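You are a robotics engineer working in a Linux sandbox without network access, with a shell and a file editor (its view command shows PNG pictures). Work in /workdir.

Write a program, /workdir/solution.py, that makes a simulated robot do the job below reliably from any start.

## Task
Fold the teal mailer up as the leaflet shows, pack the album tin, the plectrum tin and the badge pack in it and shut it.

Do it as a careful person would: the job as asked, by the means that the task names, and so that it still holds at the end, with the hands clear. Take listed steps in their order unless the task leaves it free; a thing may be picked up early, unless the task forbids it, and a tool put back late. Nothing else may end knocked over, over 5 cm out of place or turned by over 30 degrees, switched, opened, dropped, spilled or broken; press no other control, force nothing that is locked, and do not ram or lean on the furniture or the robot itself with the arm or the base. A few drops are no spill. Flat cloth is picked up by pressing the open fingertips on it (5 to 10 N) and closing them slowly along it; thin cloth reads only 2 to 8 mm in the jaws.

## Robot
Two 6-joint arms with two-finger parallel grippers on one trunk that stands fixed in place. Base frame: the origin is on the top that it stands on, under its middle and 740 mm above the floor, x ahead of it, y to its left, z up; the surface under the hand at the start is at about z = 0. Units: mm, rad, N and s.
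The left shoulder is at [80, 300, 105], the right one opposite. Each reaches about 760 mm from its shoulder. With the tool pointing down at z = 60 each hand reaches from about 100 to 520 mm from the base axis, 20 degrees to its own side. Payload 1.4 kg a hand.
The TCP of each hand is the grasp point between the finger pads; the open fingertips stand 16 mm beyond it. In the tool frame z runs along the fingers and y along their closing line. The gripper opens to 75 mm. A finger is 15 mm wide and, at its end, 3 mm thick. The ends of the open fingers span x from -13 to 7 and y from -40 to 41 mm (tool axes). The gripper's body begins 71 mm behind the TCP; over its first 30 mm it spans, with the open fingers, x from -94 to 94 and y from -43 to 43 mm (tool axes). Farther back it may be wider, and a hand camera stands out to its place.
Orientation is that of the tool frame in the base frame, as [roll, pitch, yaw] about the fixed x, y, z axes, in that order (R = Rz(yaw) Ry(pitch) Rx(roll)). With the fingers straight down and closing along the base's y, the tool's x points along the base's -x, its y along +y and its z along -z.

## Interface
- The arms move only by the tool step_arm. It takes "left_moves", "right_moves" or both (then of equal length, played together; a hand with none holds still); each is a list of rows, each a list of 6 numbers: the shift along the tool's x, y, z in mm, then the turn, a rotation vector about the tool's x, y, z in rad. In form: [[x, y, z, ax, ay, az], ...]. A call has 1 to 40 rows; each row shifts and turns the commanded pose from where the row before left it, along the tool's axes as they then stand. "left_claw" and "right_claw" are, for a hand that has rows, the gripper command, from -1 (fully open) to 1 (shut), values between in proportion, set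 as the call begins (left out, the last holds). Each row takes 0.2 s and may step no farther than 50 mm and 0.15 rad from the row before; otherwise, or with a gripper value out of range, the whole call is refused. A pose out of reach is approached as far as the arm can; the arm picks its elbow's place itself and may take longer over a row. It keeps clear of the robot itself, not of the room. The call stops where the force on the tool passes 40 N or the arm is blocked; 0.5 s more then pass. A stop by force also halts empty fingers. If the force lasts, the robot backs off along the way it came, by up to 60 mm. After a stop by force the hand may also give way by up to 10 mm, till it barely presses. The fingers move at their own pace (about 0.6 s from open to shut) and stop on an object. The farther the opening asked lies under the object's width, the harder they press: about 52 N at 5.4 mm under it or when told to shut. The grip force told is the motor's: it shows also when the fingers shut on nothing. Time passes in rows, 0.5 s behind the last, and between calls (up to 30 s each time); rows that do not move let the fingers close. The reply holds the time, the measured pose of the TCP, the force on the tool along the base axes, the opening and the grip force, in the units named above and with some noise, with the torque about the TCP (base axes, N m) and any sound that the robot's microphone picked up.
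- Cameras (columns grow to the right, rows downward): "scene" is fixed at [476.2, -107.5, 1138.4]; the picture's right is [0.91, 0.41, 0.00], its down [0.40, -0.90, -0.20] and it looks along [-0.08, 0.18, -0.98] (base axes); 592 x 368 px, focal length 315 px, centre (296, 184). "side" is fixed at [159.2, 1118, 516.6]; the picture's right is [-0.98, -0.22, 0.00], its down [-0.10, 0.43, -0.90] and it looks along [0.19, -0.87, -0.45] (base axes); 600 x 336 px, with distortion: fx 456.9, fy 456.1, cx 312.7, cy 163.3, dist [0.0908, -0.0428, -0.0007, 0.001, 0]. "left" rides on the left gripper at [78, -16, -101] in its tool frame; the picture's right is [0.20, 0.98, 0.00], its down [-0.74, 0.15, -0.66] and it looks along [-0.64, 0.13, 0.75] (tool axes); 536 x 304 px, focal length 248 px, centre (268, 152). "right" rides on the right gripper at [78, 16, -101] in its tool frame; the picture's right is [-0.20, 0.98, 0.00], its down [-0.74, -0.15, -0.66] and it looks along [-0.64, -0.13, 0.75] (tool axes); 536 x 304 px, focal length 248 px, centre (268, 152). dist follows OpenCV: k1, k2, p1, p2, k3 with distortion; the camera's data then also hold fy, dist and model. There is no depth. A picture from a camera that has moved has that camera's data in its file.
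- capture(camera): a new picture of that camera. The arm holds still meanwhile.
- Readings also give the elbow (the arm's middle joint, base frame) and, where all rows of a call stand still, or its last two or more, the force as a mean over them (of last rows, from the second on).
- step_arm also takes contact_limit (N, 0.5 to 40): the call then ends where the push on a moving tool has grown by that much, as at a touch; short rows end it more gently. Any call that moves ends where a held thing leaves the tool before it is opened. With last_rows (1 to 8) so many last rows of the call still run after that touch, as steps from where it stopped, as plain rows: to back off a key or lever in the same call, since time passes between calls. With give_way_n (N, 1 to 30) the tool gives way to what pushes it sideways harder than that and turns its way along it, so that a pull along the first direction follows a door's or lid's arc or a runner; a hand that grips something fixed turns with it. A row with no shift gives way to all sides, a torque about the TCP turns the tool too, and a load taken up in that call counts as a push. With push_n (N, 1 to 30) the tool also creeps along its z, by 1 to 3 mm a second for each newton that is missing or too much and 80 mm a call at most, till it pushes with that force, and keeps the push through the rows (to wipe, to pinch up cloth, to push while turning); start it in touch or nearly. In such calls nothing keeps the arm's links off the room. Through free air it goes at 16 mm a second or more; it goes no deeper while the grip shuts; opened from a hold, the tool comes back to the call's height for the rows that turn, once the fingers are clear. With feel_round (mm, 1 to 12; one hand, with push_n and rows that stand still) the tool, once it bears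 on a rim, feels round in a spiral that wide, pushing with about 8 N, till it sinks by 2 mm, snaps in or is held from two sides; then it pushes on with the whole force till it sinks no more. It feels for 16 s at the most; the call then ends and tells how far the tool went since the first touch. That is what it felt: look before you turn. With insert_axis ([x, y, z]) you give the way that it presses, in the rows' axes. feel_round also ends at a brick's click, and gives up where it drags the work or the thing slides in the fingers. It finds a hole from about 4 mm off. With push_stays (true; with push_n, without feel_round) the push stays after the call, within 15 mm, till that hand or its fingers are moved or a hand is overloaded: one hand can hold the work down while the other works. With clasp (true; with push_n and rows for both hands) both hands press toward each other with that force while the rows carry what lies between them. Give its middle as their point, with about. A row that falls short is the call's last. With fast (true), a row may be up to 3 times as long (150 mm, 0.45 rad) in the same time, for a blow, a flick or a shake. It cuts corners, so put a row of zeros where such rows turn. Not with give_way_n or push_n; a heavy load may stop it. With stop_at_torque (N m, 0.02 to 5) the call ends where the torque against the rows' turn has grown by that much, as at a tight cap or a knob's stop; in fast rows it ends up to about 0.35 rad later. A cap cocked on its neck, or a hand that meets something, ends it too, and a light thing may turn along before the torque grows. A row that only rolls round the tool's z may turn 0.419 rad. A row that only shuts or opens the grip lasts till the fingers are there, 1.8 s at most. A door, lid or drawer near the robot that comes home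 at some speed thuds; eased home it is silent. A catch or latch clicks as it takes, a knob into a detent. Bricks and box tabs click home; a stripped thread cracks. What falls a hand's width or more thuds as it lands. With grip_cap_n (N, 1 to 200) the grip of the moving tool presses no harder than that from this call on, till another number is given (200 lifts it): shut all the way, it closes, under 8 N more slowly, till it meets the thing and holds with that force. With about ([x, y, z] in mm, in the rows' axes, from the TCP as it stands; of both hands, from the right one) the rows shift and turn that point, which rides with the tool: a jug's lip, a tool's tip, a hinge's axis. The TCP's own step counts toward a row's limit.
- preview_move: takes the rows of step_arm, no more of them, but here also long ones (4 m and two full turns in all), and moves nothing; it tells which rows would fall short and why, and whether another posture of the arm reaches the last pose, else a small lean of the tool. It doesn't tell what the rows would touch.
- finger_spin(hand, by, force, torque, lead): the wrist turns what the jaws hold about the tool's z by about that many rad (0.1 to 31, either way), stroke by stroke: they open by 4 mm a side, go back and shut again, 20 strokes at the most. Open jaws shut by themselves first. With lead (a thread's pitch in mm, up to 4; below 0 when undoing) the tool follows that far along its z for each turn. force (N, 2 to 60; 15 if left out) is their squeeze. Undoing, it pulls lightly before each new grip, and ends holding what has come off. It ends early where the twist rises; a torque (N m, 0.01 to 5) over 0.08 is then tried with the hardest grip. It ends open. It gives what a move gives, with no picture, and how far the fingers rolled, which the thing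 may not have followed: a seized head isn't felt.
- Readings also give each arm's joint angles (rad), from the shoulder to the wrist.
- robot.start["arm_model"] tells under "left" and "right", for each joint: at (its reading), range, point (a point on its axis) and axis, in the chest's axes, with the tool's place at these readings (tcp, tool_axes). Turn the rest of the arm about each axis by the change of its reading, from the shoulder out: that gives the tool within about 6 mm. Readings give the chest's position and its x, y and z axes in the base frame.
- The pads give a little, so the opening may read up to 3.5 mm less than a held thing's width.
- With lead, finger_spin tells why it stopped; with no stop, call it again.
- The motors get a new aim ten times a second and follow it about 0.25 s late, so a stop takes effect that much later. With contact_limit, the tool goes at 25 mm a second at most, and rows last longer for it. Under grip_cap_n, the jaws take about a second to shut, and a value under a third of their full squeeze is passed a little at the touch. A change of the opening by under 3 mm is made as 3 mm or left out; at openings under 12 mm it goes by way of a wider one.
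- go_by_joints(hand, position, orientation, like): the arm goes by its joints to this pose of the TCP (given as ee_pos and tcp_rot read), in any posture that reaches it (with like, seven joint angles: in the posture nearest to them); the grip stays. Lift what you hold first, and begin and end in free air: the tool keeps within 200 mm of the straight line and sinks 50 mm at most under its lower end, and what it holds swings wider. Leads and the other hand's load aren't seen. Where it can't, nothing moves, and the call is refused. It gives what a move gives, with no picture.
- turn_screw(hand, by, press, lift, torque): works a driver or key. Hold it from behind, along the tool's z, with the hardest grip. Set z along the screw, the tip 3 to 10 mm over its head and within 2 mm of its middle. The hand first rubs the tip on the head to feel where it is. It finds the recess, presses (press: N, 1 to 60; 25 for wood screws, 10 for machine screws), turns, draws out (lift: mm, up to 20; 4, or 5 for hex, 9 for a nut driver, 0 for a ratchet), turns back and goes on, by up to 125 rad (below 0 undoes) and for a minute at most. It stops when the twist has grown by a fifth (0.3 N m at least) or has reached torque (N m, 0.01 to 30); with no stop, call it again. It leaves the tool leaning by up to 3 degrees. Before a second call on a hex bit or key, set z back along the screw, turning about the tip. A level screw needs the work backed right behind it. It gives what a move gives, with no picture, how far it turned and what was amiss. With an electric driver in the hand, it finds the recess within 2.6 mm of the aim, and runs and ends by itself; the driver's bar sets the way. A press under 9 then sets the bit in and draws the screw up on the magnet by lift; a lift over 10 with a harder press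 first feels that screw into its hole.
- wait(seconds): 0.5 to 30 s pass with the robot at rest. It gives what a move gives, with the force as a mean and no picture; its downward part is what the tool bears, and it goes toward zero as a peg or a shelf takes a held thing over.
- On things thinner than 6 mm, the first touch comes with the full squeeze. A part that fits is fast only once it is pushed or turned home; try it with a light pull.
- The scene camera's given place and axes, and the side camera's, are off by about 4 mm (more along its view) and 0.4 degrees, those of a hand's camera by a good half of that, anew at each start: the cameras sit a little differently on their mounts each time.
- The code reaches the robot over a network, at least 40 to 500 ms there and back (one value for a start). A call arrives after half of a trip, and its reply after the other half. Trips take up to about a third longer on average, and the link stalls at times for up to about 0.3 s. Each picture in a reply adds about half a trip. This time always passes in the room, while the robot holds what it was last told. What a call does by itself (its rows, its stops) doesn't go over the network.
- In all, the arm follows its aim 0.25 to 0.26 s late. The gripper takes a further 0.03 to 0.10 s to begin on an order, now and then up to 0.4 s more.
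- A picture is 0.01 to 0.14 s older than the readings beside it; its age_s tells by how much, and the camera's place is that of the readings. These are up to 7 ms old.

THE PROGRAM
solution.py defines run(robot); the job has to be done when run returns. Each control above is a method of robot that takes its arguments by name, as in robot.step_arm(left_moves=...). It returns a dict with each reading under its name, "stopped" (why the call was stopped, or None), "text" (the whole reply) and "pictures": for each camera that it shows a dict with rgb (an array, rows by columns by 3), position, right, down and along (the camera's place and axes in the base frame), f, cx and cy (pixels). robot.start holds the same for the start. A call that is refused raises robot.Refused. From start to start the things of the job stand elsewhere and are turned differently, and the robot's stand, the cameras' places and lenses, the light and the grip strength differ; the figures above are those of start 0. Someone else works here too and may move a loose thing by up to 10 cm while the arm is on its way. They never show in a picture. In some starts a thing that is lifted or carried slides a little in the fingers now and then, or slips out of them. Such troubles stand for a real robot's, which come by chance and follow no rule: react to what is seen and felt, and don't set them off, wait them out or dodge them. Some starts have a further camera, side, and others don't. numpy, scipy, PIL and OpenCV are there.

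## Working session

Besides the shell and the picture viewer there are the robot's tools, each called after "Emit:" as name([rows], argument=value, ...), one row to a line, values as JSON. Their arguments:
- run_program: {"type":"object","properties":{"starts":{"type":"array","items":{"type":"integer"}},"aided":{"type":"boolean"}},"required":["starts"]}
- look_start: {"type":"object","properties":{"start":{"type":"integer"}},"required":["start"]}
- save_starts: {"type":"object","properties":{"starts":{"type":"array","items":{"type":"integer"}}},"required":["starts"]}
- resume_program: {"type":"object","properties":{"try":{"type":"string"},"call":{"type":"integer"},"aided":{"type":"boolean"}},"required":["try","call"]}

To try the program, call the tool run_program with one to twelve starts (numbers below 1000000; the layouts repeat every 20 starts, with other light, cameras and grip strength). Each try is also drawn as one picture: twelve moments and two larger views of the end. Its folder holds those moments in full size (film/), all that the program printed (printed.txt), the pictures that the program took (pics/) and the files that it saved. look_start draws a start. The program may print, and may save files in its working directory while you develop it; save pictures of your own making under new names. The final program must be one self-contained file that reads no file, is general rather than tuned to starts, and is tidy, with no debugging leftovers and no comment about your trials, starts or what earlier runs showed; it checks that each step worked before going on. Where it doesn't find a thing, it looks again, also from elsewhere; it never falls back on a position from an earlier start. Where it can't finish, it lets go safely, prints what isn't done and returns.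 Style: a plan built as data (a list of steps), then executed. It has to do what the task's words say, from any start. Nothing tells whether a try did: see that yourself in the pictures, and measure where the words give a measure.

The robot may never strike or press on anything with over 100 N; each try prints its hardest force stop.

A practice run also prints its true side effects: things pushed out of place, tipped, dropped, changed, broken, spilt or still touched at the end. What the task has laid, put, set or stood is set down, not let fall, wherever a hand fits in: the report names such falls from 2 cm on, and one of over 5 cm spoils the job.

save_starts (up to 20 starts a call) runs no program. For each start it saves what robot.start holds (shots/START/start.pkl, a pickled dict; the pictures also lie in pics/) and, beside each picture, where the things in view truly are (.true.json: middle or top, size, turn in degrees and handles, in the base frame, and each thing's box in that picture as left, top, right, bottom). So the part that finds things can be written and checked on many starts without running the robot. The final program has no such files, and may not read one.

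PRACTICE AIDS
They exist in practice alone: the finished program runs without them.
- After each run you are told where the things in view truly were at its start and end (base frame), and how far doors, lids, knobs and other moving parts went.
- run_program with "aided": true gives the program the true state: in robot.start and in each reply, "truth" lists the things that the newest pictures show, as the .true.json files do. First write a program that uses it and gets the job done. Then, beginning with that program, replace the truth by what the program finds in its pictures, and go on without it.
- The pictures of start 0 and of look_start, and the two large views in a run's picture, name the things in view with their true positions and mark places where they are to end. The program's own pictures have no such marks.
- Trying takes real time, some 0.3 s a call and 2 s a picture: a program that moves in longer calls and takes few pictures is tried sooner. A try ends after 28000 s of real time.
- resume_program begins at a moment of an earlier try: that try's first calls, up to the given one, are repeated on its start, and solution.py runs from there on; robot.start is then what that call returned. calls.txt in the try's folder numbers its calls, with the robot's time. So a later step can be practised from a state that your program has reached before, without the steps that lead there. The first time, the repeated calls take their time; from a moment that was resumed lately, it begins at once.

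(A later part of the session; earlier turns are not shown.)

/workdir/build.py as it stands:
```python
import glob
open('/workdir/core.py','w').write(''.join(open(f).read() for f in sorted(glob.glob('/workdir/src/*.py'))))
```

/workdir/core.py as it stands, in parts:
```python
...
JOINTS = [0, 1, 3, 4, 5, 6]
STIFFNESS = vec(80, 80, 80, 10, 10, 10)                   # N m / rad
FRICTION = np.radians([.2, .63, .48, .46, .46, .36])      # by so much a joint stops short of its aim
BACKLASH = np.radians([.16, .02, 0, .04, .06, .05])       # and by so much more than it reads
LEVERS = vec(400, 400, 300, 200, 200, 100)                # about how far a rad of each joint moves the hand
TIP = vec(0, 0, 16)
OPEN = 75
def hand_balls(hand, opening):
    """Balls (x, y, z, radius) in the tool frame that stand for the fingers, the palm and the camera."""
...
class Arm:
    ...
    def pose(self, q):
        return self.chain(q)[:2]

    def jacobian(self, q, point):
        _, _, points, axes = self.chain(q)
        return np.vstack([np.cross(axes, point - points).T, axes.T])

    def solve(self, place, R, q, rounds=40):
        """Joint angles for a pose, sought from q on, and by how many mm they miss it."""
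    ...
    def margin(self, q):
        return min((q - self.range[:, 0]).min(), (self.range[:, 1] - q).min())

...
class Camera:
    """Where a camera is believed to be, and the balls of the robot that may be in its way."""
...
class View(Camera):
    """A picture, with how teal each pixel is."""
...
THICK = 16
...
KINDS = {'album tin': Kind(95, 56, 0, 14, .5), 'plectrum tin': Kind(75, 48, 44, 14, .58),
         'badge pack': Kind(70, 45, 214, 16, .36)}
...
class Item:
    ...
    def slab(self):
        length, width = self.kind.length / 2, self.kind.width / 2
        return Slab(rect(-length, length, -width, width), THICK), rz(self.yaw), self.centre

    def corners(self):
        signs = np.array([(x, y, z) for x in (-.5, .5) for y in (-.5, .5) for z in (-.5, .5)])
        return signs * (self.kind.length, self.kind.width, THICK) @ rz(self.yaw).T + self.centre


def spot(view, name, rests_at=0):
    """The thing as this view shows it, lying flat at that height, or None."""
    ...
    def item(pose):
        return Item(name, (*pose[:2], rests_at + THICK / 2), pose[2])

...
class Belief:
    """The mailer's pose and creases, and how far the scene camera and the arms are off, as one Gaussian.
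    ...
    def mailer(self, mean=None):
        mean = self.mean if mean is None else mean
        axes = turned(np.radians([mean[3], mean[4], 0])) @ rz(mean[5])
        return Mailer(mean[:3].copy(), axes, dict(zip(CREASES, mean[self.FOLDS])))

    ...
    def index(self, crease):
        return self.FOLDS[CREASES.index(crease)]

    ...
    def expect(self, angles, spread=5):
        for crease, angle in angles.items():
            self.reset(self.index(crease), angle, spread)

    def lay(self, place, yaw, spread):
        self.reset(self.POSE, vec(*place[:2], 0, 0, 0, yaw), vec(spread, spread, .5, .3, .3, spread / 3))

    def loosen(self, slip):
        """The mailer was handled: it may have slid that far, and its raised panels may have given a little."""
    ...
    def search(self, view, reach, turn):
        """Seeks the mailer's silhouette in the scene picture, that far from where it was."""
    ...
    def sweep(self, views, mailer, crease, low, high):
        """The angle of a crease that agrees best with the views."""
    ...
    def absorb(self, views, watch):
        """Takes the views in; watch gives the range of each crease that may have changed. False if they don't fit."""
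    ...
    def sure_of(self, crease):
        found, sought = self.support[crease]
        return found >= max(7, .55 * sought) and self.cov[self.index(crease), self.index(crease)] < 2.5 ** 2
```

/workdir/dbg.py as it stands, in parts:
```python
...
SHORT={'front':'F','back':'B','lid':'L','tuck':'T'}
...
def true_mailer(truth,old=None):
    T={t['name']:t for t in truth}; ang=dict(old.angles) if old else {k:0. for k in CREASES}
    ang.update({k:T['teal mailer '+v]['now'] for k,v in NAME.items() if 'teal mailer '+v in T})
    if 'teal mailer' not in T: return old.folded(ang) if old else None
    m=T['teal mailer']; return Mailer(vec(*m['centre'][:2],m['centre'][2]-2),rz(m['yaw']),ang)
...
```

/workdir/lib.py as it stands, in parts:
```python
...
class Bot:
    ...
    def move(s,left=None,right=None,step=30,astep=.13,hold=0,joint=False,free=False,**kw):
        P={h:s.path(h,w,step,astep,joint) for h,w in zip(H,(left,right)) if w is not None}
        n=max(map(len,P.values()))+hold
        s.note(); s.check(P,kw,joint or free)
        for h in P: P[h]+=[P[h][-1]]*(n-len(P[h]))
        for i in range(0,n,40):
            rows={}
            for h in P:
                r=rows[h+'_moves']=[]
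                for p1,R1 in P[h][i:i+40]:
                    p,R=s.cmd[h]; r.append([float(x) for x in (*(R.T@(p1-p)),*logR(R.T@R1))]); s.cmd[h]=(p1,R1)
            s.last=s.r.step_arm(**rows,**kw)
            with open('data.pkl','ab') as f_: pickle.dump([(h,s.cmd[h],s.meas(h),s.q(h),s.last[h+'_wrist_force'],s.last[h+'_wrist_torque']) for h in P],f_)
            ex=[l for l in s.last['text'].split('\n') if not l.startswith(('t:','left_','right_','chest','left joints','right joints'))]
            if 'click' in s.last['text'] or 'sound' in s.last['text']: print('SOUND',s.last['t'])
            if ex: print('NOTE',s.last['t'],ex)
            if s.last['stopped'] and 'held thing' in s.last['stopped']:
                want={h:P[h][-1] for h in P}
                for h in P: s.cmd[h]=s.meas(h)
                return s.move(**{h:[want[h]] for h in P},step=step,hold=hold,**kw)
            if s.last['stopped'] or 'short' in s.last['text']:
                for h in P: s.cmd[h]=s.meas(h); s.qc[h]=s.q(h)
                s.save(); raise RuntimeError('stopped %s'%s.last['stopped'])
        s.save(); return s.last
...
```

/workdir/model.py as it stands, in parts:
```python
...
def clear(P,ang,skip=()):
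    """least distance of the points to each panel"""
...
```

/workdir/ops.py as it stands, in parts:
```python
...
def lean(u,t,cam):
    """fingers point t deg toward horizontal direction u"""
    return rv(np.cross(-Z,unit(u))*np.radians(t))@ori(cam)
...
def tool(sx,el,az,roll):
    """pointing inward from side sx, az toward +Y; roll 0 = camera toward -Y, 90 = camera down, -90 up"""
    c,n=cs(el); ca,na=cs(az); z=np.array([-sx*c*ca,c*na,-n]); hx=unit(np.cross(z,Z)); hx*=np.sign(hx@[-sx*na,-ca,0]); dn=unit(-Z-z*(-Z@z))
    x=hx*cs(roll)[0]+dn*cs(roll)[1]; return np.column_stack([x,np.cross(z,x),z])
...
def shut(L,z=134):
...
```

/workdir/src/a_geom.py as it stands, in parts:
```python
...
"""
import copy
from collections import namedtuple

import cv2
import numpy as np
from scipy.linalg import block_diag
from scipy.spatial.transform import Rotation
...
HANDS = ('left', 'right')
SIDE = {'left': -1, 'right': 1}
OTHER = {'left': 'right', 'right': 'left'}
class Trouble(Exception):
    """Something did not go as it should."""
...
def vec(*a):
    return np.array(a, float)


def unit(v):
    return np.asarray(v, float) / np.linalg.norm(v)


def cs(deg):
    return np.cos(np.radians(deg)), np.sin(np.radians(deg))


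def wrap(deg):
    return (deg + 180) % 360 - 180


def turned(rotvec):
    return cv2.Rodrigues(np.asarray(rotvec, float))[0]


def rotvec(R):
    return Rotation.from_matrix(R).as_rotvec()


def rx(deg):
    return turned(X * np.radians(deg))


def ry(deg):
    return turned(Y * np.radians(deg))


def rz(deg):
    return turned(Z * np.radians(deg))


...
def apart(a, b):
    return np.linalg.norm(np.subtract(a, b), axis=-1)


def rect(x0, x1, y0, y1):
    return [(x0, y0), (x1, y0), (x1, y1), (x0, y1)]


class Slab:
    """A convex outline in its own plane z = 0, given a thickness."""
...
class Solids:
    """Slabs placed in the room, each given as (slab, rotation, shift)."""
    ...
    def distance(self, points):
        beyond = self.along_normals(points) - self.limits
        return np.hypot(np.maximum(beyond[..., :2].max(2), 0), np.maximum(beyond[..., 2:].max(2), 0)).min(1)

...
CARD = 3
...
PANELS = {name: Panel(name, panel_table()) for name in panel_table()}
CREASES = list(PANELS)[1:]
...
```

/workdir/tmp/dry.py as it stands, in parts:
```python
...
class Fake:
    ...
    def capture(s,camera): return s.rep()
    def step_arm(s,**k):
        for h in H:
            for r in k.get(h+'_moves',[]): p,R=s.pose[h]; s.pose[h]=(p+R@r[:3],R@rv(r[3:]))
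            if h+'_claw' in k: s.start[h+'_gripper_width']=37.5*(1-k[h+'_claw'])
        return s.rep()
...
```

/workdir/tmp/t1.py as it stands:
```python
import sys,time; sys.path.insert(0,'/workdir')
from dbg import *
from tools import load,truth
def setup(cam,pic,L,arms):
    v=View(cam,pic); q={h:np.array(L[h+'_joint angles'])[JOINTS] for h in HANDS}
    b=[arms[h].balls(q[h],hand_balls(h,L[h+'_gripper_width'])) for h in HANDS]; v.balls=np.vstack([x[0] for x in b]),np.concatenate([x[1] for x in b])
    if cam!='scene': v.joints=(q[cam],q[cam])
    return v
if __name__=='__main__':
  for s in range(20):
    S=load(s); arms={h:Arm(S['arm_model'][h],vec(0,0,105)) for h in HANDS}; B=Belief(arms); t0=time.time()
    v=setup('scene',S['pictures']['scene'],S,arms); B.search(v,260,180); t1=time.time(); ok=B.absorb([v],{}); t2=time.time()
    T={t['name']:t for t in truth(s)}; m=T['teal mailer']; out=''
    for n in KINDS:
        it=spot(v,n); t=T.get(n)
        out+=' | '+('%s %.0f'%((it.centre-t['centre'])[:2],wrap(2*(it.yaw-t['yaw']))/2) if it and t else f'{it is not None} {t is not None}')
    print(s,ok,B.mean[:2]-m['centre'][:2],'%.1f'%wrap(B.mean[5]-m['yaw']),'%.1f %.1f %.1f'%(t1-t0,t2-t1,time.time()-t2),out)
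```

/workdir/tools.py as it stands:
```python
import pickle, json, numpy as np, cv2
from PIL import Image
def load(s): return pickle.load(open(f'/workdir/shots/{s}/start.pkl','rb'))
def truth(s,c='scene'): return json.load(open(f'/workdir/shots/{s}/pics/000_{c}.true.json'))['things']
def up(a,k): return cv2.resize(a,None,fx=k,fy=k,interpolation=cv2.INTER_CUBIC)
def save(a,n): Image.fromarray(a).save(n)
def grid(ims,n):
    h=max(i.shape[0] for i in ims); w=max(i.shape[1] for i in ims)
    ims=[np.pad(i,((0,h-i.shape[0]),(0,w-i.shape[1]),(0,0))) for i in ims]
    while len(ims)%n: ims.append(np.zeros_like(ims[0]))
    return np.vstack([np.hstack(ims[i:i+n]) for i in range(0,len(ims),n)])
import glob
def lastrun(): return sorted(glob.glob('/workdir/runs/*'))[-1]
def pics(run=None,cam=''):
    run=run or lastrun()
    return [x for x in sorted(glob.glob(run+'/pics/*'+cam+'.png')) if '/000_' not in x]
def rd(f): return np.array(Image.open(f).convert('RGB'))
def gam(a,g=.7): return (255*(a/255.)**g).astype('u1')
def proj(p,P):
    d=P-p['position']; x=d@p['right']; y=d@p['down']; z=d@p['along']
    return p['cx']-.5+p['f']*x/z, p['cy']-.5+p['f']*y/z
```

```bash
cd /workdir; cat > src/e_motion.py <<'E'


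# ---------------------------------------------------------------- moving and looking

# The tool is to have these axes and its point (tool frame) is to be at place, pushing with push.
Aim = namedtuple('Aim', 'place axes point push', defaults=(TIP, np.zeros(3)))
FIXTURES = [(Slab([(55 * cs(a)[0], 55 * cs(a)[1]) for a in range(0, 360, 45)], 2400), np.eye(3), np.zeros(3)),  # trunk
            (Slab(rect(472, 800, 182, 600), 520), np.eye(3), np.zeros(3)),                   # the leaflet's corner
            (Slab(rect(735, 800, -900, 900), 2400), np.eye(3), np.zeros(3))]                 # the wall
CLEARANCE = 18


def upright(camera, forward=0, sideways=0):
    """Fingers down with the camera toward that bearing, then pointed forward, away from the camera, and sideways."""
    return rz(camera + 180) @ ry(180) @ rx(-sideways) @ ry(-forward)


def leaning(toward, tilt, camera):
    """Fingers down with the camera toward that bearing, then pointed by tilt toward a level direction."""
    return turned(np.cross(unit(toward), Z) * np.radians(tilt)) @ upright(camera)


def inward(hand, down, back, roll):
    """Fingers pointing at the mailer from the hand's side, and down and back by these angles.
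    At roll 0 the camera is toward the mailer's front, at roll 90 it is below."""
    side = SIDE[hand]
    z = vec(-side * cs(down)[0] * cs(back)[0], cs(down)[0] * cs(back)[1], -cs(down)[1])
    x = -side * unit(np.cross(z, Z)) * -cs(roll)[0] + unit(z * z[2] - Z) * cs(roll)[1]
    return np.column_stack([x, np.cross(z, x), z])


class Hand:
    """One arm: what it was last told, and what it holds."""

    def __init__(self, name, start):
        self.name = name
        self.arm = Arm(start['arm_model'][name], vec(*start['chest position']))
        self.drift = np.zeros(6)          # the way each joint last went, -1 to 1
        self.opening, self.item, self.pinch = start[name + '_gripper_width'], None, None
        self.take_over(start)
        self.lens = Camera(name, start['pictures'][name])
        (p, R), (place, axes) = self.command, self.lens.told
        self.mount = (place - p) @ R, R.T @ axes
        self.trail = []                   # postures since it was last in free air

    def read_joints(self, readings):
        return np.array(readings[self.name + '_joint angles'])[JOINTS]

    def take_over(self, readings):
        """The robot has made the measured pose its command."""
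        self.q, self.load = self.read_joints(readings), np.zeros(6)
        self.command = (np.array(readings[self.name + '_ee_pos'], float),
                        Rotation.from_euler('xyz', readings[self.name + '_tcp_rot']).as_matrix())

    def row(self, q, load, lead):
        """The next row for step_arm. The command goes beyond q by the load's due and, with lead, by the friction's."""
        self.drift = np.clip(self.drift + (q + load - self.q - self.load) / .004, -1, 1)
        self.q, self.load = q, load
        self.trail.append(q)
        beyond = q + load + lead * (FRICTION + BACKLASH) * self.drift
        (p0, R0), (p, R) = self.command, self.arm.pose(np.clip(beyond, *(self.arm.range + (.02, -.02)).T))
        shift, turn = (p - p0) @ R0, rotvec(R0.T @ R)
        share = 1 / max(1, np.linalg.norm(shift) / 49, np.linalg.norm(turn) / .148)
        self.command = p0 + R0 @ shift * share, R0 @ turned(turn * share)
        return [float(number) for number in np.r_[shift, turn] * share]

    def balls(self, opening=0):
        """Balls for the hand, at its present and at a coming opening, and for what it carries."""
        balls = [hand_balls(self.name, width) for width in {self.opening, opening or self.opening}]
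        return np.vstack(balls + ([self.item[1]] if self.item else []))


class Rig:
    """The robot with all that is known about its work."""

    def __init__(self, robot):
        self.robot, self.readings = robot, robot.start
        self.hands = {name: Hand(name, robot.start) for name in HANDS}
        self.belief = Belief({name: hand.arm for name, hand in self.hands.items()})
        self.items, self.packed, self.clicks = {}, [], 0
        self.dice = np.random.default_rng(0)

    # ---- what is known

    def angle(self, crease):
        return self.belief.mean[self.belief.index(crease)]

    def frame(self):
        return self.belief.mean[:3] * (1, 1, 0), rz(self.belief.mean[5])

    def at(self, place, axes, point=TIP, push=(0, 0, 0)):
        """An aim given in the mailer's frame."""
        origin, R = self.frame()
        return Aim(origin + R @ vec(*place), R @ axes, vec(*point), R @ vec(*push))

    def tip(self, hand, point=TIP):
        """Where a point of the tool is in the room."""
        p, R = self.belief.arm(hand).pose(self.hands[hand].read_joints(self.readings))
        return p + R @ point

    def local(self, place):
        origin, R = self.frame()
        return (place - origin) @ R

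    def width(self, hand):
        return self.readings[hand + '_gripper_width']

    def balls(self, hand, q=None):
        q = self.hands[hand].read_joints(self.readings) if q is None else q
        return self.belief.arm(hand).balls(q, self.hands[hand].balls())

    def room(self, hand, opening=0, without=None):
        """A function that tells for a posture how far the arm is from everything."""
        arm, own = self.belief.arm(hand), self.hands[hand].balls(opening)
        items = [item.slab() for name, item in self.items.items() if name != without]
        solids = Solids(self.belief.mailer().slabs + items + FIXTURES)
        others, other_radii = self.balls(OTHER[hand])

        def clearance(q):
            centres, radii = arm.balls(q, own)
            count, upper = len(own), slice(len(own), len(own) + 4)
            return min((solids.distance(centres) - radii).min(), (centres[:, 2] - radii).min(),
                       (cdist(centres, others) - radii[:, None] - other_radii).min() - 5,
                       (cdist(centres[:count], centres[upper]) - radii[:count, None] - radii[upper]).min(),
                       (apart(centres[:count], arm.base + 45 * Z) - radii[:count] - 60).min())
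        return clearance

    # ---- moving

    def play(self, tracks, opening=None, cap=None, rest=0, lead=True):
        """Sends each hand's postures, given as (joint angles, allowance for the load)."""
        count = max(map(len, tracks.values())) + rest
        tracks = {hand: (track + [track[-1]] * count)[:count] for hand, track in tracks.items()}
        options = {} if cap is None else {'grip_cap_n': cap}
        if opening is not None:
            for hand in tracks:
                options[hand + '_claw'], self.hands[hand].opening = float(1 - 2 * min(opening, OPEN) / OPEN), opening
        for first in range(0, count, 40):
            moves = {hand + '_moves': [self.hands[hand].row(q, load, lead) for q, load in track[first:first + 40]]
                     for hand, track in tracks.items()}
            self.readings = self.robot.step_arm(**moves, **options)
            text, stopped = self.readings['text'], self.readings['stopped']
            self.clicks += sum(line.count('click') for line in text.splitlines() if line.startswith('heard'))
            if stopped or 'out of reach' in text:
                for hand in tracks:
                    self.hands[hand].take_over(self.readings)
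                if stopped and 'held thing' in stopped and not any(self.hands[hand].item for hand in tracks):
                    return self.play({hand: track[-1:] for hand, track in tracks.items()}, opening, cap, 3, lead)
                raise Trouble(stopped or 'the arm fell short')

    def track(self, hand, aims, step):
        """Postures along straight lines through the aims."""
        arm, q, load, track = self.belief.arm(hand), self.hands[hand].q, self.hands[hand].load, []
        for aim in aims:
            (p0, R0), load0, p1 = arm.pose(q), load, aim.place - aim.axes @ aim.point
            q1, miss = arm.solve(p1, aim.axes, q)
            if miss > 15:
                raise Trouble(f'the {hand} hand cannot reach {aim.place.round()}')
            load = aim.push @ arm.jacobian(q1, aim.place)[:3] / 1000 / STIFFNESS
            (a, A), (b, B) = arm.pose(q + load0), arm.pose(q1 + load)
            count = int(max(apart(a, b) / step, np.linalg.norm(rotvec(A.T @ B)) / .12)) + 1
            turn = rotvec(R0.T @ aim.axes)
            for share in np.arange(1, count + 1) / count:
                q = arm.solve(p0 + (p1 - p0) * share, R0 @ turned(turn * share), q)[0]
                track.append((q, load0 + (load - load0) * share))
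        return track

    def move(self, hand, aims, step=15, **options):
        self.play({hand: self.track(hand, aims, step)}, **options)

    def move_both(self, aims, step=15, **options):
        self.play({hand: self.track(hand, aims[hand], step) for hand in HANDS}, **options)

    def grip(self, hand, opening, cap=200, rows=3):
        self.play({hand: [(self.hands[hand].q, self.hands[hand].load)] * rows}, opening, cap)

    def posture(self, hand, aim):
        arm, place = self.belief.arm(hand), aim.place - aim.axes @ aim.point
        return min(arm.solve(place, aim.axes, self.hands[hand].q, 15), arm.posture(place, aim.axes),
                   key=lambda found: round(found[1]))

    def route(self, hand, goal, opening):
        """Postures that lead to the goal through free air: two random trees are grown till they meet."""
        clearance, arm, start = self.room(hand, opening), self.hands[hand].arm, self.hands[hand].q
        ends = [(q, clearance(q)) for q in (start, goal)]

        def span(a, b):
            return np.linalg.norm((a - b) * LEVERS)

        def free(a, b):
            shares = self.dice.permutation(np.linspace(0, 1, int(span(a, b) / 12) + 2)[1:])
            return all(clearance(q) > min(CLEARANCE, *(room - 3 + .12 * span(q, end) for end, room in ends))
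                       for q in a + shares[:, None] * (b - a))
        trees, path = ([[start]], [[goal]]), [start, goal] if free(start, goal) else None
        for count in range(2500):
            if path:
                break
            mine, theirs = trees[count % 2], trees[1 - count % 2]
            branch = mine[self.dice.integers(len(mine))]
            q = branch[-1] + self.dice.normal(size=6) * self.dice.uniform(10, 70) / LEVERS
            if arm.margin(q) > .08 and abs(q[4] - np.pi / 2) < 1.3 and free(branch[-1], q):
                mine.append(branch + [q])
                nearest = min(theirs, key=lambda other: span(other[-1], q))
                if free(q, nearest[-1]):
                    path = (mine[-1] + nearest[::-1])[::1 if count % 2 == 0 else -1]
        if not path:
            raise Trouble(f'the {hand} hand finds no free way')
        short = [start]
        while len(path) > 1:
            path = path[next(i for i in range(len(path) - 1, 0, -1) if i == 1 or free(path[0], path[i])):]
            short.append(path[0])
        return short

    def journey(self, hand, goal, opening=None):
        """Goes to a posture through free air."""
        arm, path, track = self.hands[hand].arm, self.route(hand, goal, opening), []
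        for a, b in zip(path, path[1:]):
            poses = [arm.pose(q) for q in np.linspace(a, b, 7)]
            pace = max(max(apart(p, p1) / 34, np.linalg.norm(rotvec(R.T @ R1)) / .13)
                       for (p, R), (p1, R1) in zip(poses, poses[1:]))
            track += [(q, np.zeros(6)) for q in np.linspace(a, b, int(6 * pace) + 2)[1:]]
            track += track[-1:]
        self.play({hand: track}, opening)
        self.hands[hand].trail = [goal]

    def travel(self, hand, aim, opening=None):
        goal, miss = self.posture(hand, aim)
        if miss > 15:
            raise Trouble(f'the {hand} hand cannot reach {aim.place.round()}')
        self.journey(hand, goal, opening)

    def go_home(self, hand):
        self.travel(hand, Aim(vec(265, -443 * SIDE[hand], 150), upright(180 - 35 * SIDE[hand], 10)), OPEN)

    def back_out(self, hand):
        """Goes back the way it came until it is clear."""
        trail, clearance, track = self.hands[hand].trail, self.room(hand), []
        if clearance(self.hands[hand].q) < 8 or self.hands[hand].load.any():
            nearest = min(range(len(trail)), key=lambda i: apart(trail[i], self.hands[hand].q) - i * 1e-4, default=-1)
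            for q in trail[:nearest + 1][::-1]:
                track.append((q, np.zeros(6)))
                if clearance(q) > 12:
                    break
        if track:
            self.play({hand: track})

    # ---- looking

    def stand(self, camera, postures):
        """Tells a camera how the arms stand."""
        centres, radii = zip(*(self.balls(hand, postures.get(hand)) for hand in HANDS))
        camera.balls = np.vstack(centres), np.concatenate(radii)
        if camera.name in HANDS:
            hand = self.hands[camera.name]
            q = postures.get(camera.name, hand.read_joints(self.readings))
            camera.joints = q, q - BACKLASH * hand.drift
        self.belief.aim(camera, self.belief.mean)
        return camera

    def picture(self, name):
        return self.stand(View(name, self.robot.capture(camera=name)['pictures'][name]), {})

    def vantage(self, hand, target, wanted, clear=25):
        """Goes to where the hand's camera will tell most about the wanted entries of the belief."""
        own, arm, clearance, choices = self.hands[hand], self.belief.arm(hand), self.room(hand), []
        balls, homeward = own.balls(), np.degrees(np.arctan2(*(arm.base - target)[1::-1]))
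        for _ in range(400):
            R = upright(homeward + self.dice.uniform(-100, 100), self.dice.uniform(-20, 55), self.dice.uniform(-30, 30))
            sight = R @ own.mount[1] @ unit([self.dice.uniform(-.5, .5), self.dice.uniform(-.45, -.1), 1])
            place = target - sight * self.dice.uniform(170, 360) - R @ own.mount[0]
            if (place[2] + balls[:, :3] @ R[2] - balls[:, 3]).min() < clear or apart(place, arm.base) > 640:
                continue
            q, miss = arm.posture(place, R)
            if miss < 1 and arm.margin(q) > .2 and abs(q[4] - np.pi / 2) < 1.2 and clearance(q) > clear:
                camera, (p, R) = copy.copy(own.lens), own.arm.pose(q)
                camera.told = p + R @ own.mount[0], R @ own.mount[1]
                gain = self.belief.gain(self.stand(camera, {hand: q}), wanted)
                choices.append((gain - np.linalg.norm((q - own.q) * LEVERS) / 1000, q))
                if len(choices) == 20:
                    break
        if not choices:
            raise Trouble(f'the {hand} hand finds no place to look from')
        self.journey(hand, max(choices, key=lambda choice: choice[0])[1])

    def glance(self, hand, watch=None):
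        """Looks from where the hand is and from above. Seeks the mailer anew if it is not where it was."""
        views = [self.picture(hand), self.picture('scene')]
        if self.belief.absorb(views, watch):
            return True
        before = self.belief.mean.copy(), self.belief.cov.copy()
        self.belief.search(views[1], 130, 42)
        if self.belief.absorb(views, watch):
            return True
        self.belief.mean, self.belief.cov = before
        return False

    def inspect(self, hand, watch=None, slip=3):
        """Finds the mailer and the angles of the watched creases, within the range given for each."""
        watch, belief = dict(watch or {}), self.belief
        belief.loosen(slip)
        for count in range(5):
            guesses = {crease: self.angle(crease) for crease in watch}
            if count:
                belief.expect(guesses, 10)
                panels = [belief.mailer().slabs[list(PANELS).index(name)] for name in watch or ['floor']]
                target = np.mean([R @ panel.corners.mean(0) + t for panel, R, t in panels], 0)
                self.vantage(hand, target, [0, 1, 5] + [belief.index(crease) for crease in watch])
            if self.glance(hand, watch):
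                watch = {crease: limits for crease, limits in watch.items() if not belief.sure_of(crease)}
                if not watch:
                    return
                belief.expect({crease: guesses[crease] for crease in watch}, 10)
        raise Trouble('the cameras do not make out the ' + ' and the '.join(watch or ['mailer']))

    def approach(self, hand, opening, *where):
        """Travels to a pose in the mailer's frame and makes sure that the mailer is still there."""
        for _ in range(3):
            aim = self.at(*where)
            self.travel(hand, aim, opening)
            self.inspect(hand, slip=1)
            if apart(self.tip(hand, aim.point), self.at(*where).place) < 12:
                return
        raise Trouble('the mailer does not stay put')
E
sed -i 's/^from scipy.linalg import block_diag/from scipy.linalg import block_diag\nfrom scipy.spatial.distance import cdist/' src/a_geom.py
python build.py; python - <<'E'
import sys; sys.path.insert(0,'/workdir')
import core, ops, numpy as np, pickle
print(np.abs(core.upright(30,20,10)-ops.ori(30,20,10)).max(), np.abs(core.leaning([1,2,0],20,170)-ops.lean([1,2,0],20,170)).max(), np.abs(core.inward('right',40,12,-20)-ops.tool(1,40,12,-20)).max(), np.abs(core.inward('left',40,-15,80)-ops.tool(-1,40,-15,80)).max())
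S=pickle.load(open('/workdir/shots/0/start.pkl','rb')); print([k for k in S])
E
```

```text
1.6653345369377348e-16 1.3877787807814457e-16 1.8383161648979962 0.33546251899304136
['stopped', 'text', 't', 'left_ee_pos', 'left_tcp_rot', 'left_wrist_force', 'left_wrist_torque', 'left_gripper_width', 'left_gripper_force', 'left_joint angles', 'left_elbow', 'right_ee_pos', 'right_tcp_rot', 'right_wrist_force', 'right_wrist_torque', 'right_gripper_width', 'right_gripper_force', 'right_joint angles', 'right_elbow', 'chest position', 'chest axes', 'pictures', 'arm_model']
```

```bash
cd /workdir; python - <<'E'
s=open('src/e_motion.py').read()
s=s.replace("    x = -side * unit(np.cross(z, Z)) * -cs(roll)[0] + unit(z * z[2] - Z) * cs(roll)[1]\n","    x = vec(-side * cs(back)[1], -cs(back)[0], 0) * cs(roll)[0] + unit(z * z[2] - Z) * cs(roll)[1]\n")
s=s.replace('''        arm, path, track = self.hands[hand].arm, self.route(hand, goal, opening), []
''','''        other = self.hands[OTHER[hand]]
        if self.room(hand, opening)(goal) < 4 and not (other.pinch or other.item or other.load.any()):
            self.go_home(other.name)
        if self.room(hand, opening)(goal) < -4:
            raise Trouble(f'there is no room for the {hand} hand')
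        arm, path, track = self.hands[hand].arm, self.route(hand, goal, opening), []
''')
open('src/e_motion.py','w').write(s)
E
python build.py; cat > tmp/t2.py <<'E'
from t1 import *
for s in (0,2,5,9):
    D=pickle.load(open(f'/workdir/runs/048_start{s}/cal.pkl','rb')); arms={h:Arm(D[0]['am'][h],vec(0,0,105)) for h in HANDS}; B=Belief(arms)
    v=setup('scene',D[0]['pic'],D[0]['last'],arms); B.search(v,260,180); B.absorb([v],{}); m=true_mailer(D[0]['last']['truth']); prev={}
    order=[D[i] for k in range(14) for i in (1+k,15+k)]; snaps=[]
    for k,d in enumerate(order):
        h=d['cam']; v=setup(h,d['pic'],d['last'],arms); q=v.joints[0]; v.joints=(q,q-BACKLASH*np.sign(q-prev.get(h,q))); prev[h]=q
        t0=time.time(); ok=B.absorb([v],{})
        if not ok: print('fail',s,k)
        if k in (3,7,13,27): snaps.append({h:B.arm(h) for h in HANDS}); print(s,k,B.mean[:2]-m.place[:2],'%.1f'%wrap(B.mean[5]-m.yaw),'%.2fs'%(time.time()-t0),end=' | ')
    print()
    M=rz(-90); c=vec(300,0,0)
    P=[('back press','left',vec(342-55,-87+8,22),leaning([0,-1,0],50,180)),('tuck pry','left',vec(337,215,0),upright(180)),('front pry','right',vec(312,-236,0),upright(180)),
       ('l ear','left',c+M@[-70,40,30],M@inward('left',40,36,-20)),('r ear','right',c+M@[70,40,30],M@inward('right',40,36,-20)),('l latch','left',c+M@[-95,-12,32],M@upright(-90,20)),('r latch','right',c+M@[95,-12,32],M@upright(-90,20)),
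       ('l wing','left',c+M@[-55,61,134],M@inward('left',20,0,90)),('r tuck','right',c+M@[25,-30,150],M@upright(0,35))]
    for n,h,p,R in P:
        q,e=arms[h].posture(p-R@TIP,R); errs=[]
        for A in snaps: p1,R1=A[h].pose(q); errs.append(p1+R1@TIP-p)
        F=M if 'pry' not in n and 'back' not in n else np.eye(3)
        print('  %-10s'%n,F.T@errs[-1],F.T@np.degrees(rotvec(R1@R.T)),'vs 2,4,7 views',np.linalg.norm(np.array(errs[:-1])-errs[-1],axis=1)) if s in (0,5) else None
E
cd tmp; OMP_NUM_THREADS=1 python t2.py
```

```text
0 3 [0.4 0.7] 0.4 0.04s | 0 7 [-0.2  1.8] 0.5 0.05s | 0 13 [-3.2  2.6] 0.6 0.04s | 0 27 [-3.2  2.6] 0.6 0.06s | 
  back press [ 3.  12.5 -9.1] [1.9 4.4 1.7] vs 2,4,7 views [7.3 4.7 0.9]
  tuck pry   [-7.   5.  -2.5] [-0.1  3.5  3.1] vs 2,4,7 views [6.6 4.4 0.8]
  front pry  [-0.8  5.1 -0.1] [ 1.7 -0.5  0.5] vs 2,4,7 views [1.6 1.  0.5]
  l ear      [ -8.   -0.9 -11. ] [-4.5 -0.3  1.6] vs 2,4,7 views [5.3 3.4 1. ]
  r ear      [-3.4 -5.4  3.8] [0.8 0.9 1.7] vs 2,4,7 views [2.7 1.8 0.3]
  l latch    [-12.9  -1.7  -8.4] [-3.   1.3  2.7] vs 2,4,7 views [8.1 5.3 0.6]
  r latch    [-6.4 -5.1 -1. ] [-0.5  1.1  1. ] vs 2,4,7 views [2.9 2.  0.6]
  l wing     [-7.5 -1.2 -8.8] [-5.2  0.2  1.1] vs 2,4,7 views [5.3 3.4 0.6]
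  r tuck     [-7. -6.  1.] [-0.1  1.2  1.3] vs 2,4,7 views [3.9 2.6 0.6]
2 3 [-0.6  3.4] 0.6 0.04s | 2 7 [0.2 3.7] 0.5 0.04s | 2 13 [0.9 3.6] 0.5 0.05s | 2 27 [1. 3.] 0.6 0.04s | 
5 3 [ 2.1 -0.6] 0.4 0.05s | 5 7 [3.2 0.1] 0.4 0.05s | 5 13 [3.  0.5] 0.4 0.04s | 5 27 [3.1 1.1] 0.3 0.06s | 
  back press [-0.1 -1.7  2. ] [-1.5 -1.9 -1.5] vs 2,4,7 views [1.9 0.9 0.5]
  tuck pry   [ 3.7 -1.8 -1.4] [-1.3 -1.2 -1.4] vs 2,4,7 views [2.1 0.8 0.6]
  front pry  [ 1.3  0.1 -0.2] [ 0.3 -0.7 -2. ] vs 2,4,7 views [3.  1.5 0.9]
  l ear      [ 1.4 -0.6  3.7] [ 2.2 -0.3 -1.6] vs 2,4,7 views [1.8 0.7 0.5]
  r ear      [1.3 1.  3.1] [-0.4  0.9 -1.1] vs 2,4,7 views [1.4 1.2 0.5]
  l latch    [ 4.8  0.6 -0.2] [ 0.3 -1.1 -1.6] vs 2,4,7 views [1.3 0.5 0.5]
  r latch    [-2.   0.5 -0.5] [ 0.5  0.7 -1.8] vs 2,4,7 views [2.5 1.4 0.7]
  l wing     [1.  1.7 3.9] [ 2.8 -1.1 -1. ] vs 2,4,7 views [2.1 0.8 0.4]
  r tuck     [-2.  -1.3 -0.3] [-0.4  0.1 -1.5] vs 2,4,7 views [2.4 1.7 0.8]
9 3 [-2.2 -2.3] 0.7 0.05s | 9 7 [-1.3  0.6] 0.8 0.05s | 9 13 [-1.6  0.1] 0.8 0.05s | 9 27 [-1.7 -0. ] 0.9 0.05s | 
```

```bash
cd /workdir; cat > src/f_steps.py <<'E'


# ---------------------------------------------------------------- getting ready

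HUB = vec(0, 52, 0)            # the middle of the flat mailer, in its own frame
WORKPLACE = vec(337, -50, 0)   # where that middle can turn clear of the trunk and the leaflet
SHELF = [vec(x, -420, THICK / 2) for x in (230, 335, 440, 545)]
TCP = np.zeros(3)


def require(condition, complaint):
    if not condition:
        raise Trouble(complaint)


def find_mailer(rig):
    for hand in HANDS:
        rig.go_home(hand)
    for out in (None, 215, 330):
        for hand in HANDS if out else ():
            rig.travel(hand, Aim(vec(out, -560 * SIDE[hand], 130), upright(180 - 55 * SIDE[hand], 15)))
        view = rig.picture('scene')
        rig.belief.search(view, 260, 180)
        if rig.belief.absorb([view], None):
            rig.items = {name: item for name in KINDS if (item := spot(view, name))}
            return
    raise Trouble('the mailer is not to be seen')


def calibrate(rig, pictures):
    """Each hand pictures the flat mailer from several sides, which shows how its readings are off."""
    for hand in HANDS:
        fitted = 0
        for _ in range(pictures):
            origin, R = rig.frame()
            rig.vantage(hand, origin + R @ HUB + (*rig.dice.uniform(-90, 90, 2), 0), Belief.PARTS[hand], 45)
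            rig.belief.loosen(0)
            fitted += rig.belief.absorb([rig.picture(hand)], None) or rig.glance(hand)
        rig.go_home(hand)
        require(fitted >= pictures - 1, f'the {hand} camera does not make out the mailer')


# ---------------------------------------------------------------- handling the three things

def locate(rig, name):
    """Finds a thing on the table: from above, else with the right hand's camera from one place after another."""
    for place in (None, (230, -180), (400, -180), (230, -400), (400, -400), (300, 0)):
        if place:
            tall = max(abs(rig.angle('back')), abs(rig.angle('front'))) > 20
            aim = Aim(vec(place[0], min(place[1], -250) if tall else place[1], 130), upright(180, 10))
            rig.travel('right', aim, OPEN)
        for camera in ('right', 'scene') if place else ('scene',):
            if item := spot(rig.picture(camera), name):
                rig.items[name] = item
                return item
    raise Trouble(f'the {name} is not to be seen')


def best_grasp(rig, item, leans):
    """The grasp across the thing that is best reached and leaves most room: (worth, aim, opening)."""
    opening, grasps = min(item.kind.width + 20, OPEN), []
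    clearance, arm = rig.room('right', opening, without=item.name, table=False), rig.belief.arm('right')
    for camera, lean, shift in itertools.product((item.yaw, item.yaw + 180), leans, (0, -12, 12)):
        aim = Aim(item.centre + rz(camera) @ vec(-shift - lean / 5, 0, -4), upright(camera, lean))
        q, miss = arm.posture(aim.place - aim.axes @ TIP, aim.axes)
        above, miss_above = arm.solve(aim.place - aim.axes @ TIP + 70 * Z, aim.axes, q)
        worth = min(clearance(q), 6) + 60 * min(arm.margin(q), arm.margin(above), .15) - miss - miss_above
        grasps.append((worth - abs(shift) / 8 - abs(lean - leans[0]) / 15, aim, opening))
    return max(grasps, key=lambda grasp: grasp[0])


def raised(aim, height):
    return aim._replace(place=aim.place + height * Z)


def pick(rig, name, leans):
    """Takes a thing off the table, after a close look. Returns its centre and axes in the tool frame."""
    hand = rig.hands['right']
    item = locate(rig, name)
    for _ in range(4):
        _, aim, opening = best_grasp(rig, item, leans)
        rig.travel('right', raised(aim, 70), OPEN)
        view, before = rig.picture('right'), item
        rig.items |= {other: seen for other in KINDS if other not in rig.packed and (seen := spot(view, other))}
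        item = rig.items[name] if rig.items[name] is not before else locate(rig, name)
        _, aim, opening = best_grasp(rig, item, leans)
        axes = rig.belief.arm('right').pose(hand.q)[1]
        if apart(rig.tip('right'), aim.place + 70 * Z) < 30 and np.linalg.norm(rotvec(axes.T @ aim.axes)) < .35:
            break
    else:
        raise Trouble(f'the {name} does not stay put')
    rig.move('right', [raised(aim, 40), aim], opening=opening)
    rig.grip('right', 0)
    if not -6 < rig.width('right') - item.kind.width < 3:
        rig.grip('right', OPEN)
        rig.move('right', [raised(aim, 70)])
        raise Trouble(f'the {name} is not between the fingers')
    p, R = rig.belief.arm('right').pose(hand.read_joints(rig.readings))
    centre, axes = (item.centre - p) @ R * (1, 0, 1), R.T @ rz(np.degrees(np.arctan2(aim.axes[1, 0], aim.axes[0, 0])))
    balls = [(*(centre + axes @ (x * (item.kind.length - 16), y * (item.kind.width - 16), 0)), 10)
             for x in np.linspace(-.5, .5, 5) for y in (-.5, 0, .5)]
    hand.item, hand.opening = (name, np.array(balls)), item.kind.width
    del rig.items[name]
    rig.move('right', [raised(aim, 50)])
    return centre, axes


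def still_held(rig):
    name = rig.hands['right'].item[0]
    require(-6 < rig.width('right') - KINDS[name].width < 3, f'the {name} slipped out of the fingers')


def release(rig):
    still_held(rig)
    name = rig.hands['right'].item[0]
    rig.grip('right', KINDS[name].width + 12)
    rig.hands['right'].item = None


def clear_table(rig):
    """Lays the things in a row at the right, where the mailer won't sweep."""
    for name in KINDS:
        locate(rig, name)
    for _ in range(len(KINDS) + 2):
        moves = []
        for name, item in rig.items.items():
            if item.centre[1] > SHELF[0][1] + 15 or abs(wrap(2 * item.yaw)) > 40:
                others = Solids([other.slab() for other in rig.items.values() if other is not item])
                for place in SHELF:
                    gap = others.distance(Item(name, place, 0).corners()[::2] * (1, 1, 0) + 8 * Z).min()
                    if min(gap, others.distance(place[None])[0] - 35) > 12:
                        moves.append((best_grasp(rig, item, LEANS)[0], name, place))
                        break
                else:
                    moves.append((-np.inf, name, None))
        if not moves:
            return
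        _, name, place = max(moves, key=lambda move: move[0])
        require(place is not None, 'there is no free place for the things')
        centre, axes = pick(rig, name, LEANS)
        aim = Aim(place + Z, rz(180) @ axes.T, centre)
        rig.travel('right', raised(aim, 45))
        still_held(rig)
        rig.move('right', [raised(aim, 12), aim], step=12)
        release(rig)
        rig.move('right', [raised(aim, 70)], step=25)
        rig.items[name] = spot(rig.picture('right'), name) or locate(rig, name)
    raise Trouble('the things are still in the way')


LEANS = (5, 20, 35, 48, -8)


def pack(rig, name):
    """Sets a thing down in the middle of the box, on those that are in it already."""
    rests_at = CARD + THICK * len(rig.packed)
    rig.inspect('right', slip=1)
    centre, axes = pick(rig, name, (25,))

    def aim(y, z):
        return rig.at((0, y, z), rz(-90) @ axes.T, centre)
    rig.approach('right', None, (0, -32, 120), rz(-90) @ axes.T, centre)
    still_held(rig)
    rig.move('right', [aim(-8, 95), aim(1, 70), aim(2, rests_at + 22), aim(2, rests_at + THICK / 2)], step=12)
    release(rig)
    rig.move('right', [aim(1, 70), aim(-8, 95), aim(-40, 120)])
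    rig.packed.append(name)


# ---------------------------------------------------------------- sliding the flat mailer

# Where a fingertip can bear on the flat mailer's edge: place, outward way, and how obliquely it may push.
CLASPS = [(vec(s * x, y, 0), unit([s * nx, ny, 0]), cone) for s in (1, -1) for x, y, nx, ny, cone in (
    (249, 0, 1, 0, 20), (148, -90, 1, 0, 20), (148, 90, 1, 0, 20), (150, 197, 1, 0, 15), (81, 278, 1, 0, 20),
    (45, -131.5, 0, -1, 22), (35, 313, 0, 1, 22), (148, 58, 1, 1, 50), (148, -58, 1, -1, 50), (86, 243, .55, .83, 40))]


def stroke(rig, turn):
    """Clasps the mailer between two fingertips on the table, and slides it to the workplace with a turn."""
    origin, R = rig.frame()
    hub = origin + R @ HUB
    shares = np.linspace(0, 1, max(2, int(abs(turn) / 5), int(apart(hub, WORKPLACE) / 12)) + 1)

    def course(point):
        return np.array([hub + (WORKPLACE - hub) * f + rz(turn * f) @ R @ (point - HUB) for f in shares])

    def strain(hand, point):
        way = course(point)
        reach = apart(way, rig.hands[hand].arm.base)
        shortfalls = (reach.max() - 400, 2 * (200 - reach.min()), 2 * (140 - way[:, 0].min()),
                      3 * np.minimum(way[:, 0] - 400, way[:, 1] - 110).max())
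        return np.maximum(shortfalls, 0).sum()

    def cost(left, right):
        way = unit(left[0] - right[0])
        if way @ left[1] < cs(left[2])[0] or -way @ right[1] < cs(right[2])[0]:
            return np.inf
        crowding = max(150 - (course(left[0]) - course(right[0]))[:, 1].min(), 0)
        off_middle = abs(np.cross(way, HUB - left[0])[2])
        return strain('left', left[0]) + strain('right', right[0]) + 4 * crowding + off_middle / 10 - (left[2] + right[2]) / 3
    clasps = dict(zip(HANDS, min(itertools.permutations(CLASPS, 2), key=lambda pair: cost(*pair))))
    outside, inside, axes = {}, {}, {}
    for hand, (point, outward, cone) in clasps.items():
        outside[hand] = course(point + outward * (28 if cone > 30 else 20))
        inside[hand] = course(point + 14 * unit(clasps[OTHER[hand]][0] - point))
        toward = rig.hands[hand].arm.base - course(point)
        axes[hand] = upright(np.degrees(np.arctan2(*toward[len(toward) // 2, 1::-1])),
                             8 + max(0, np.linalg.norm(toward, axis=1).max() - 410) / 5)
        rig.travel(hand, Aim(outside[hand][0] + 35 * Z, axes[hand]), 0)
    rig.inspect('left', slip=1)
    require(apart(rig.frame()[0], origin) < 8, 'the mailer was moved')

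    def both(places, **options):
        rig.move_both({hand: [Aim(place, axes[hand]) for place in places(hand)] for hand in HANDS}, **options)
    both(lambda hand: [outside[hand][0] + 8 * Z, outside[hand][0] - 7 * Z], step=12)
    height = {hand: (rig.tip(hand)[2] - 4) * Z for hand in HANDS}
    both(lambda hand: [inside[hand][0] + height[hand]], step=10)
    both(lambda hand: inside[hand][1:] + height[hand], step=40, rest=1)
    both(lambda hand: [outside[hand][-1] + height[hand] + 3 * Z, outside[hand][-1] + 50 * Z], step=20)
    rig.belief.lay(WORKPLACE - rz(turn) @ R @ HUB, rig.belief.mean[5] + turn, 10)
    rig.belief.search(rig.picture('scene'), 60, 24)
    rig.inspect('right')


def slide(rig):
    """Brings the flat mailer to the workplace, its lid to the left."""
    for _ in range(8):
        origin, R = rig.frame()
        turn, way = wrap(-rig.belief.mean[5]), apart(origin + R @ HUB, WORKPLACE)
        if abs(turn) < 6 and way < 16:
            return
        stroke(rig, 0 if way > 50 else turn / np.ceil(max(abs(turn), 1) / 62))
    raise Trouble('the mailer does not follow the fingers')


# ---------------------------------------------------------------- front and back wall

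def let_go(rig, hand):
    """Lifts a hand off the card that it holds down or pinches."""
    own = rig.hands[hand]
    if own.pinch or own.load.any():
        if own.pinch:
            rig.grip(hand, 49)
        own.pinch = None
        place, axes = rig.belief.arm(hand).pose(own.q)
        rig.move(hand, [Aim(place + height * Z, axes, TCP) for height in (3, 60)])


def hold_down(rig, hand, place, axes, force):
    let_go(rig, hand)
    rig.approach(hand, 0, (*place, 40), axes)
    rig.move(hand, [rig.at((*place, 5), axes), rig.at((*place, 3), axes, push=-force * Z)], step=10, lead=False)


def pry(rig, hand, crease, x, tilt):
    """Presses a fingertip on the edge of a flat flap and takes it up by friction, till its crease takes a set."""
    panel, force = PANELS[crease], 13
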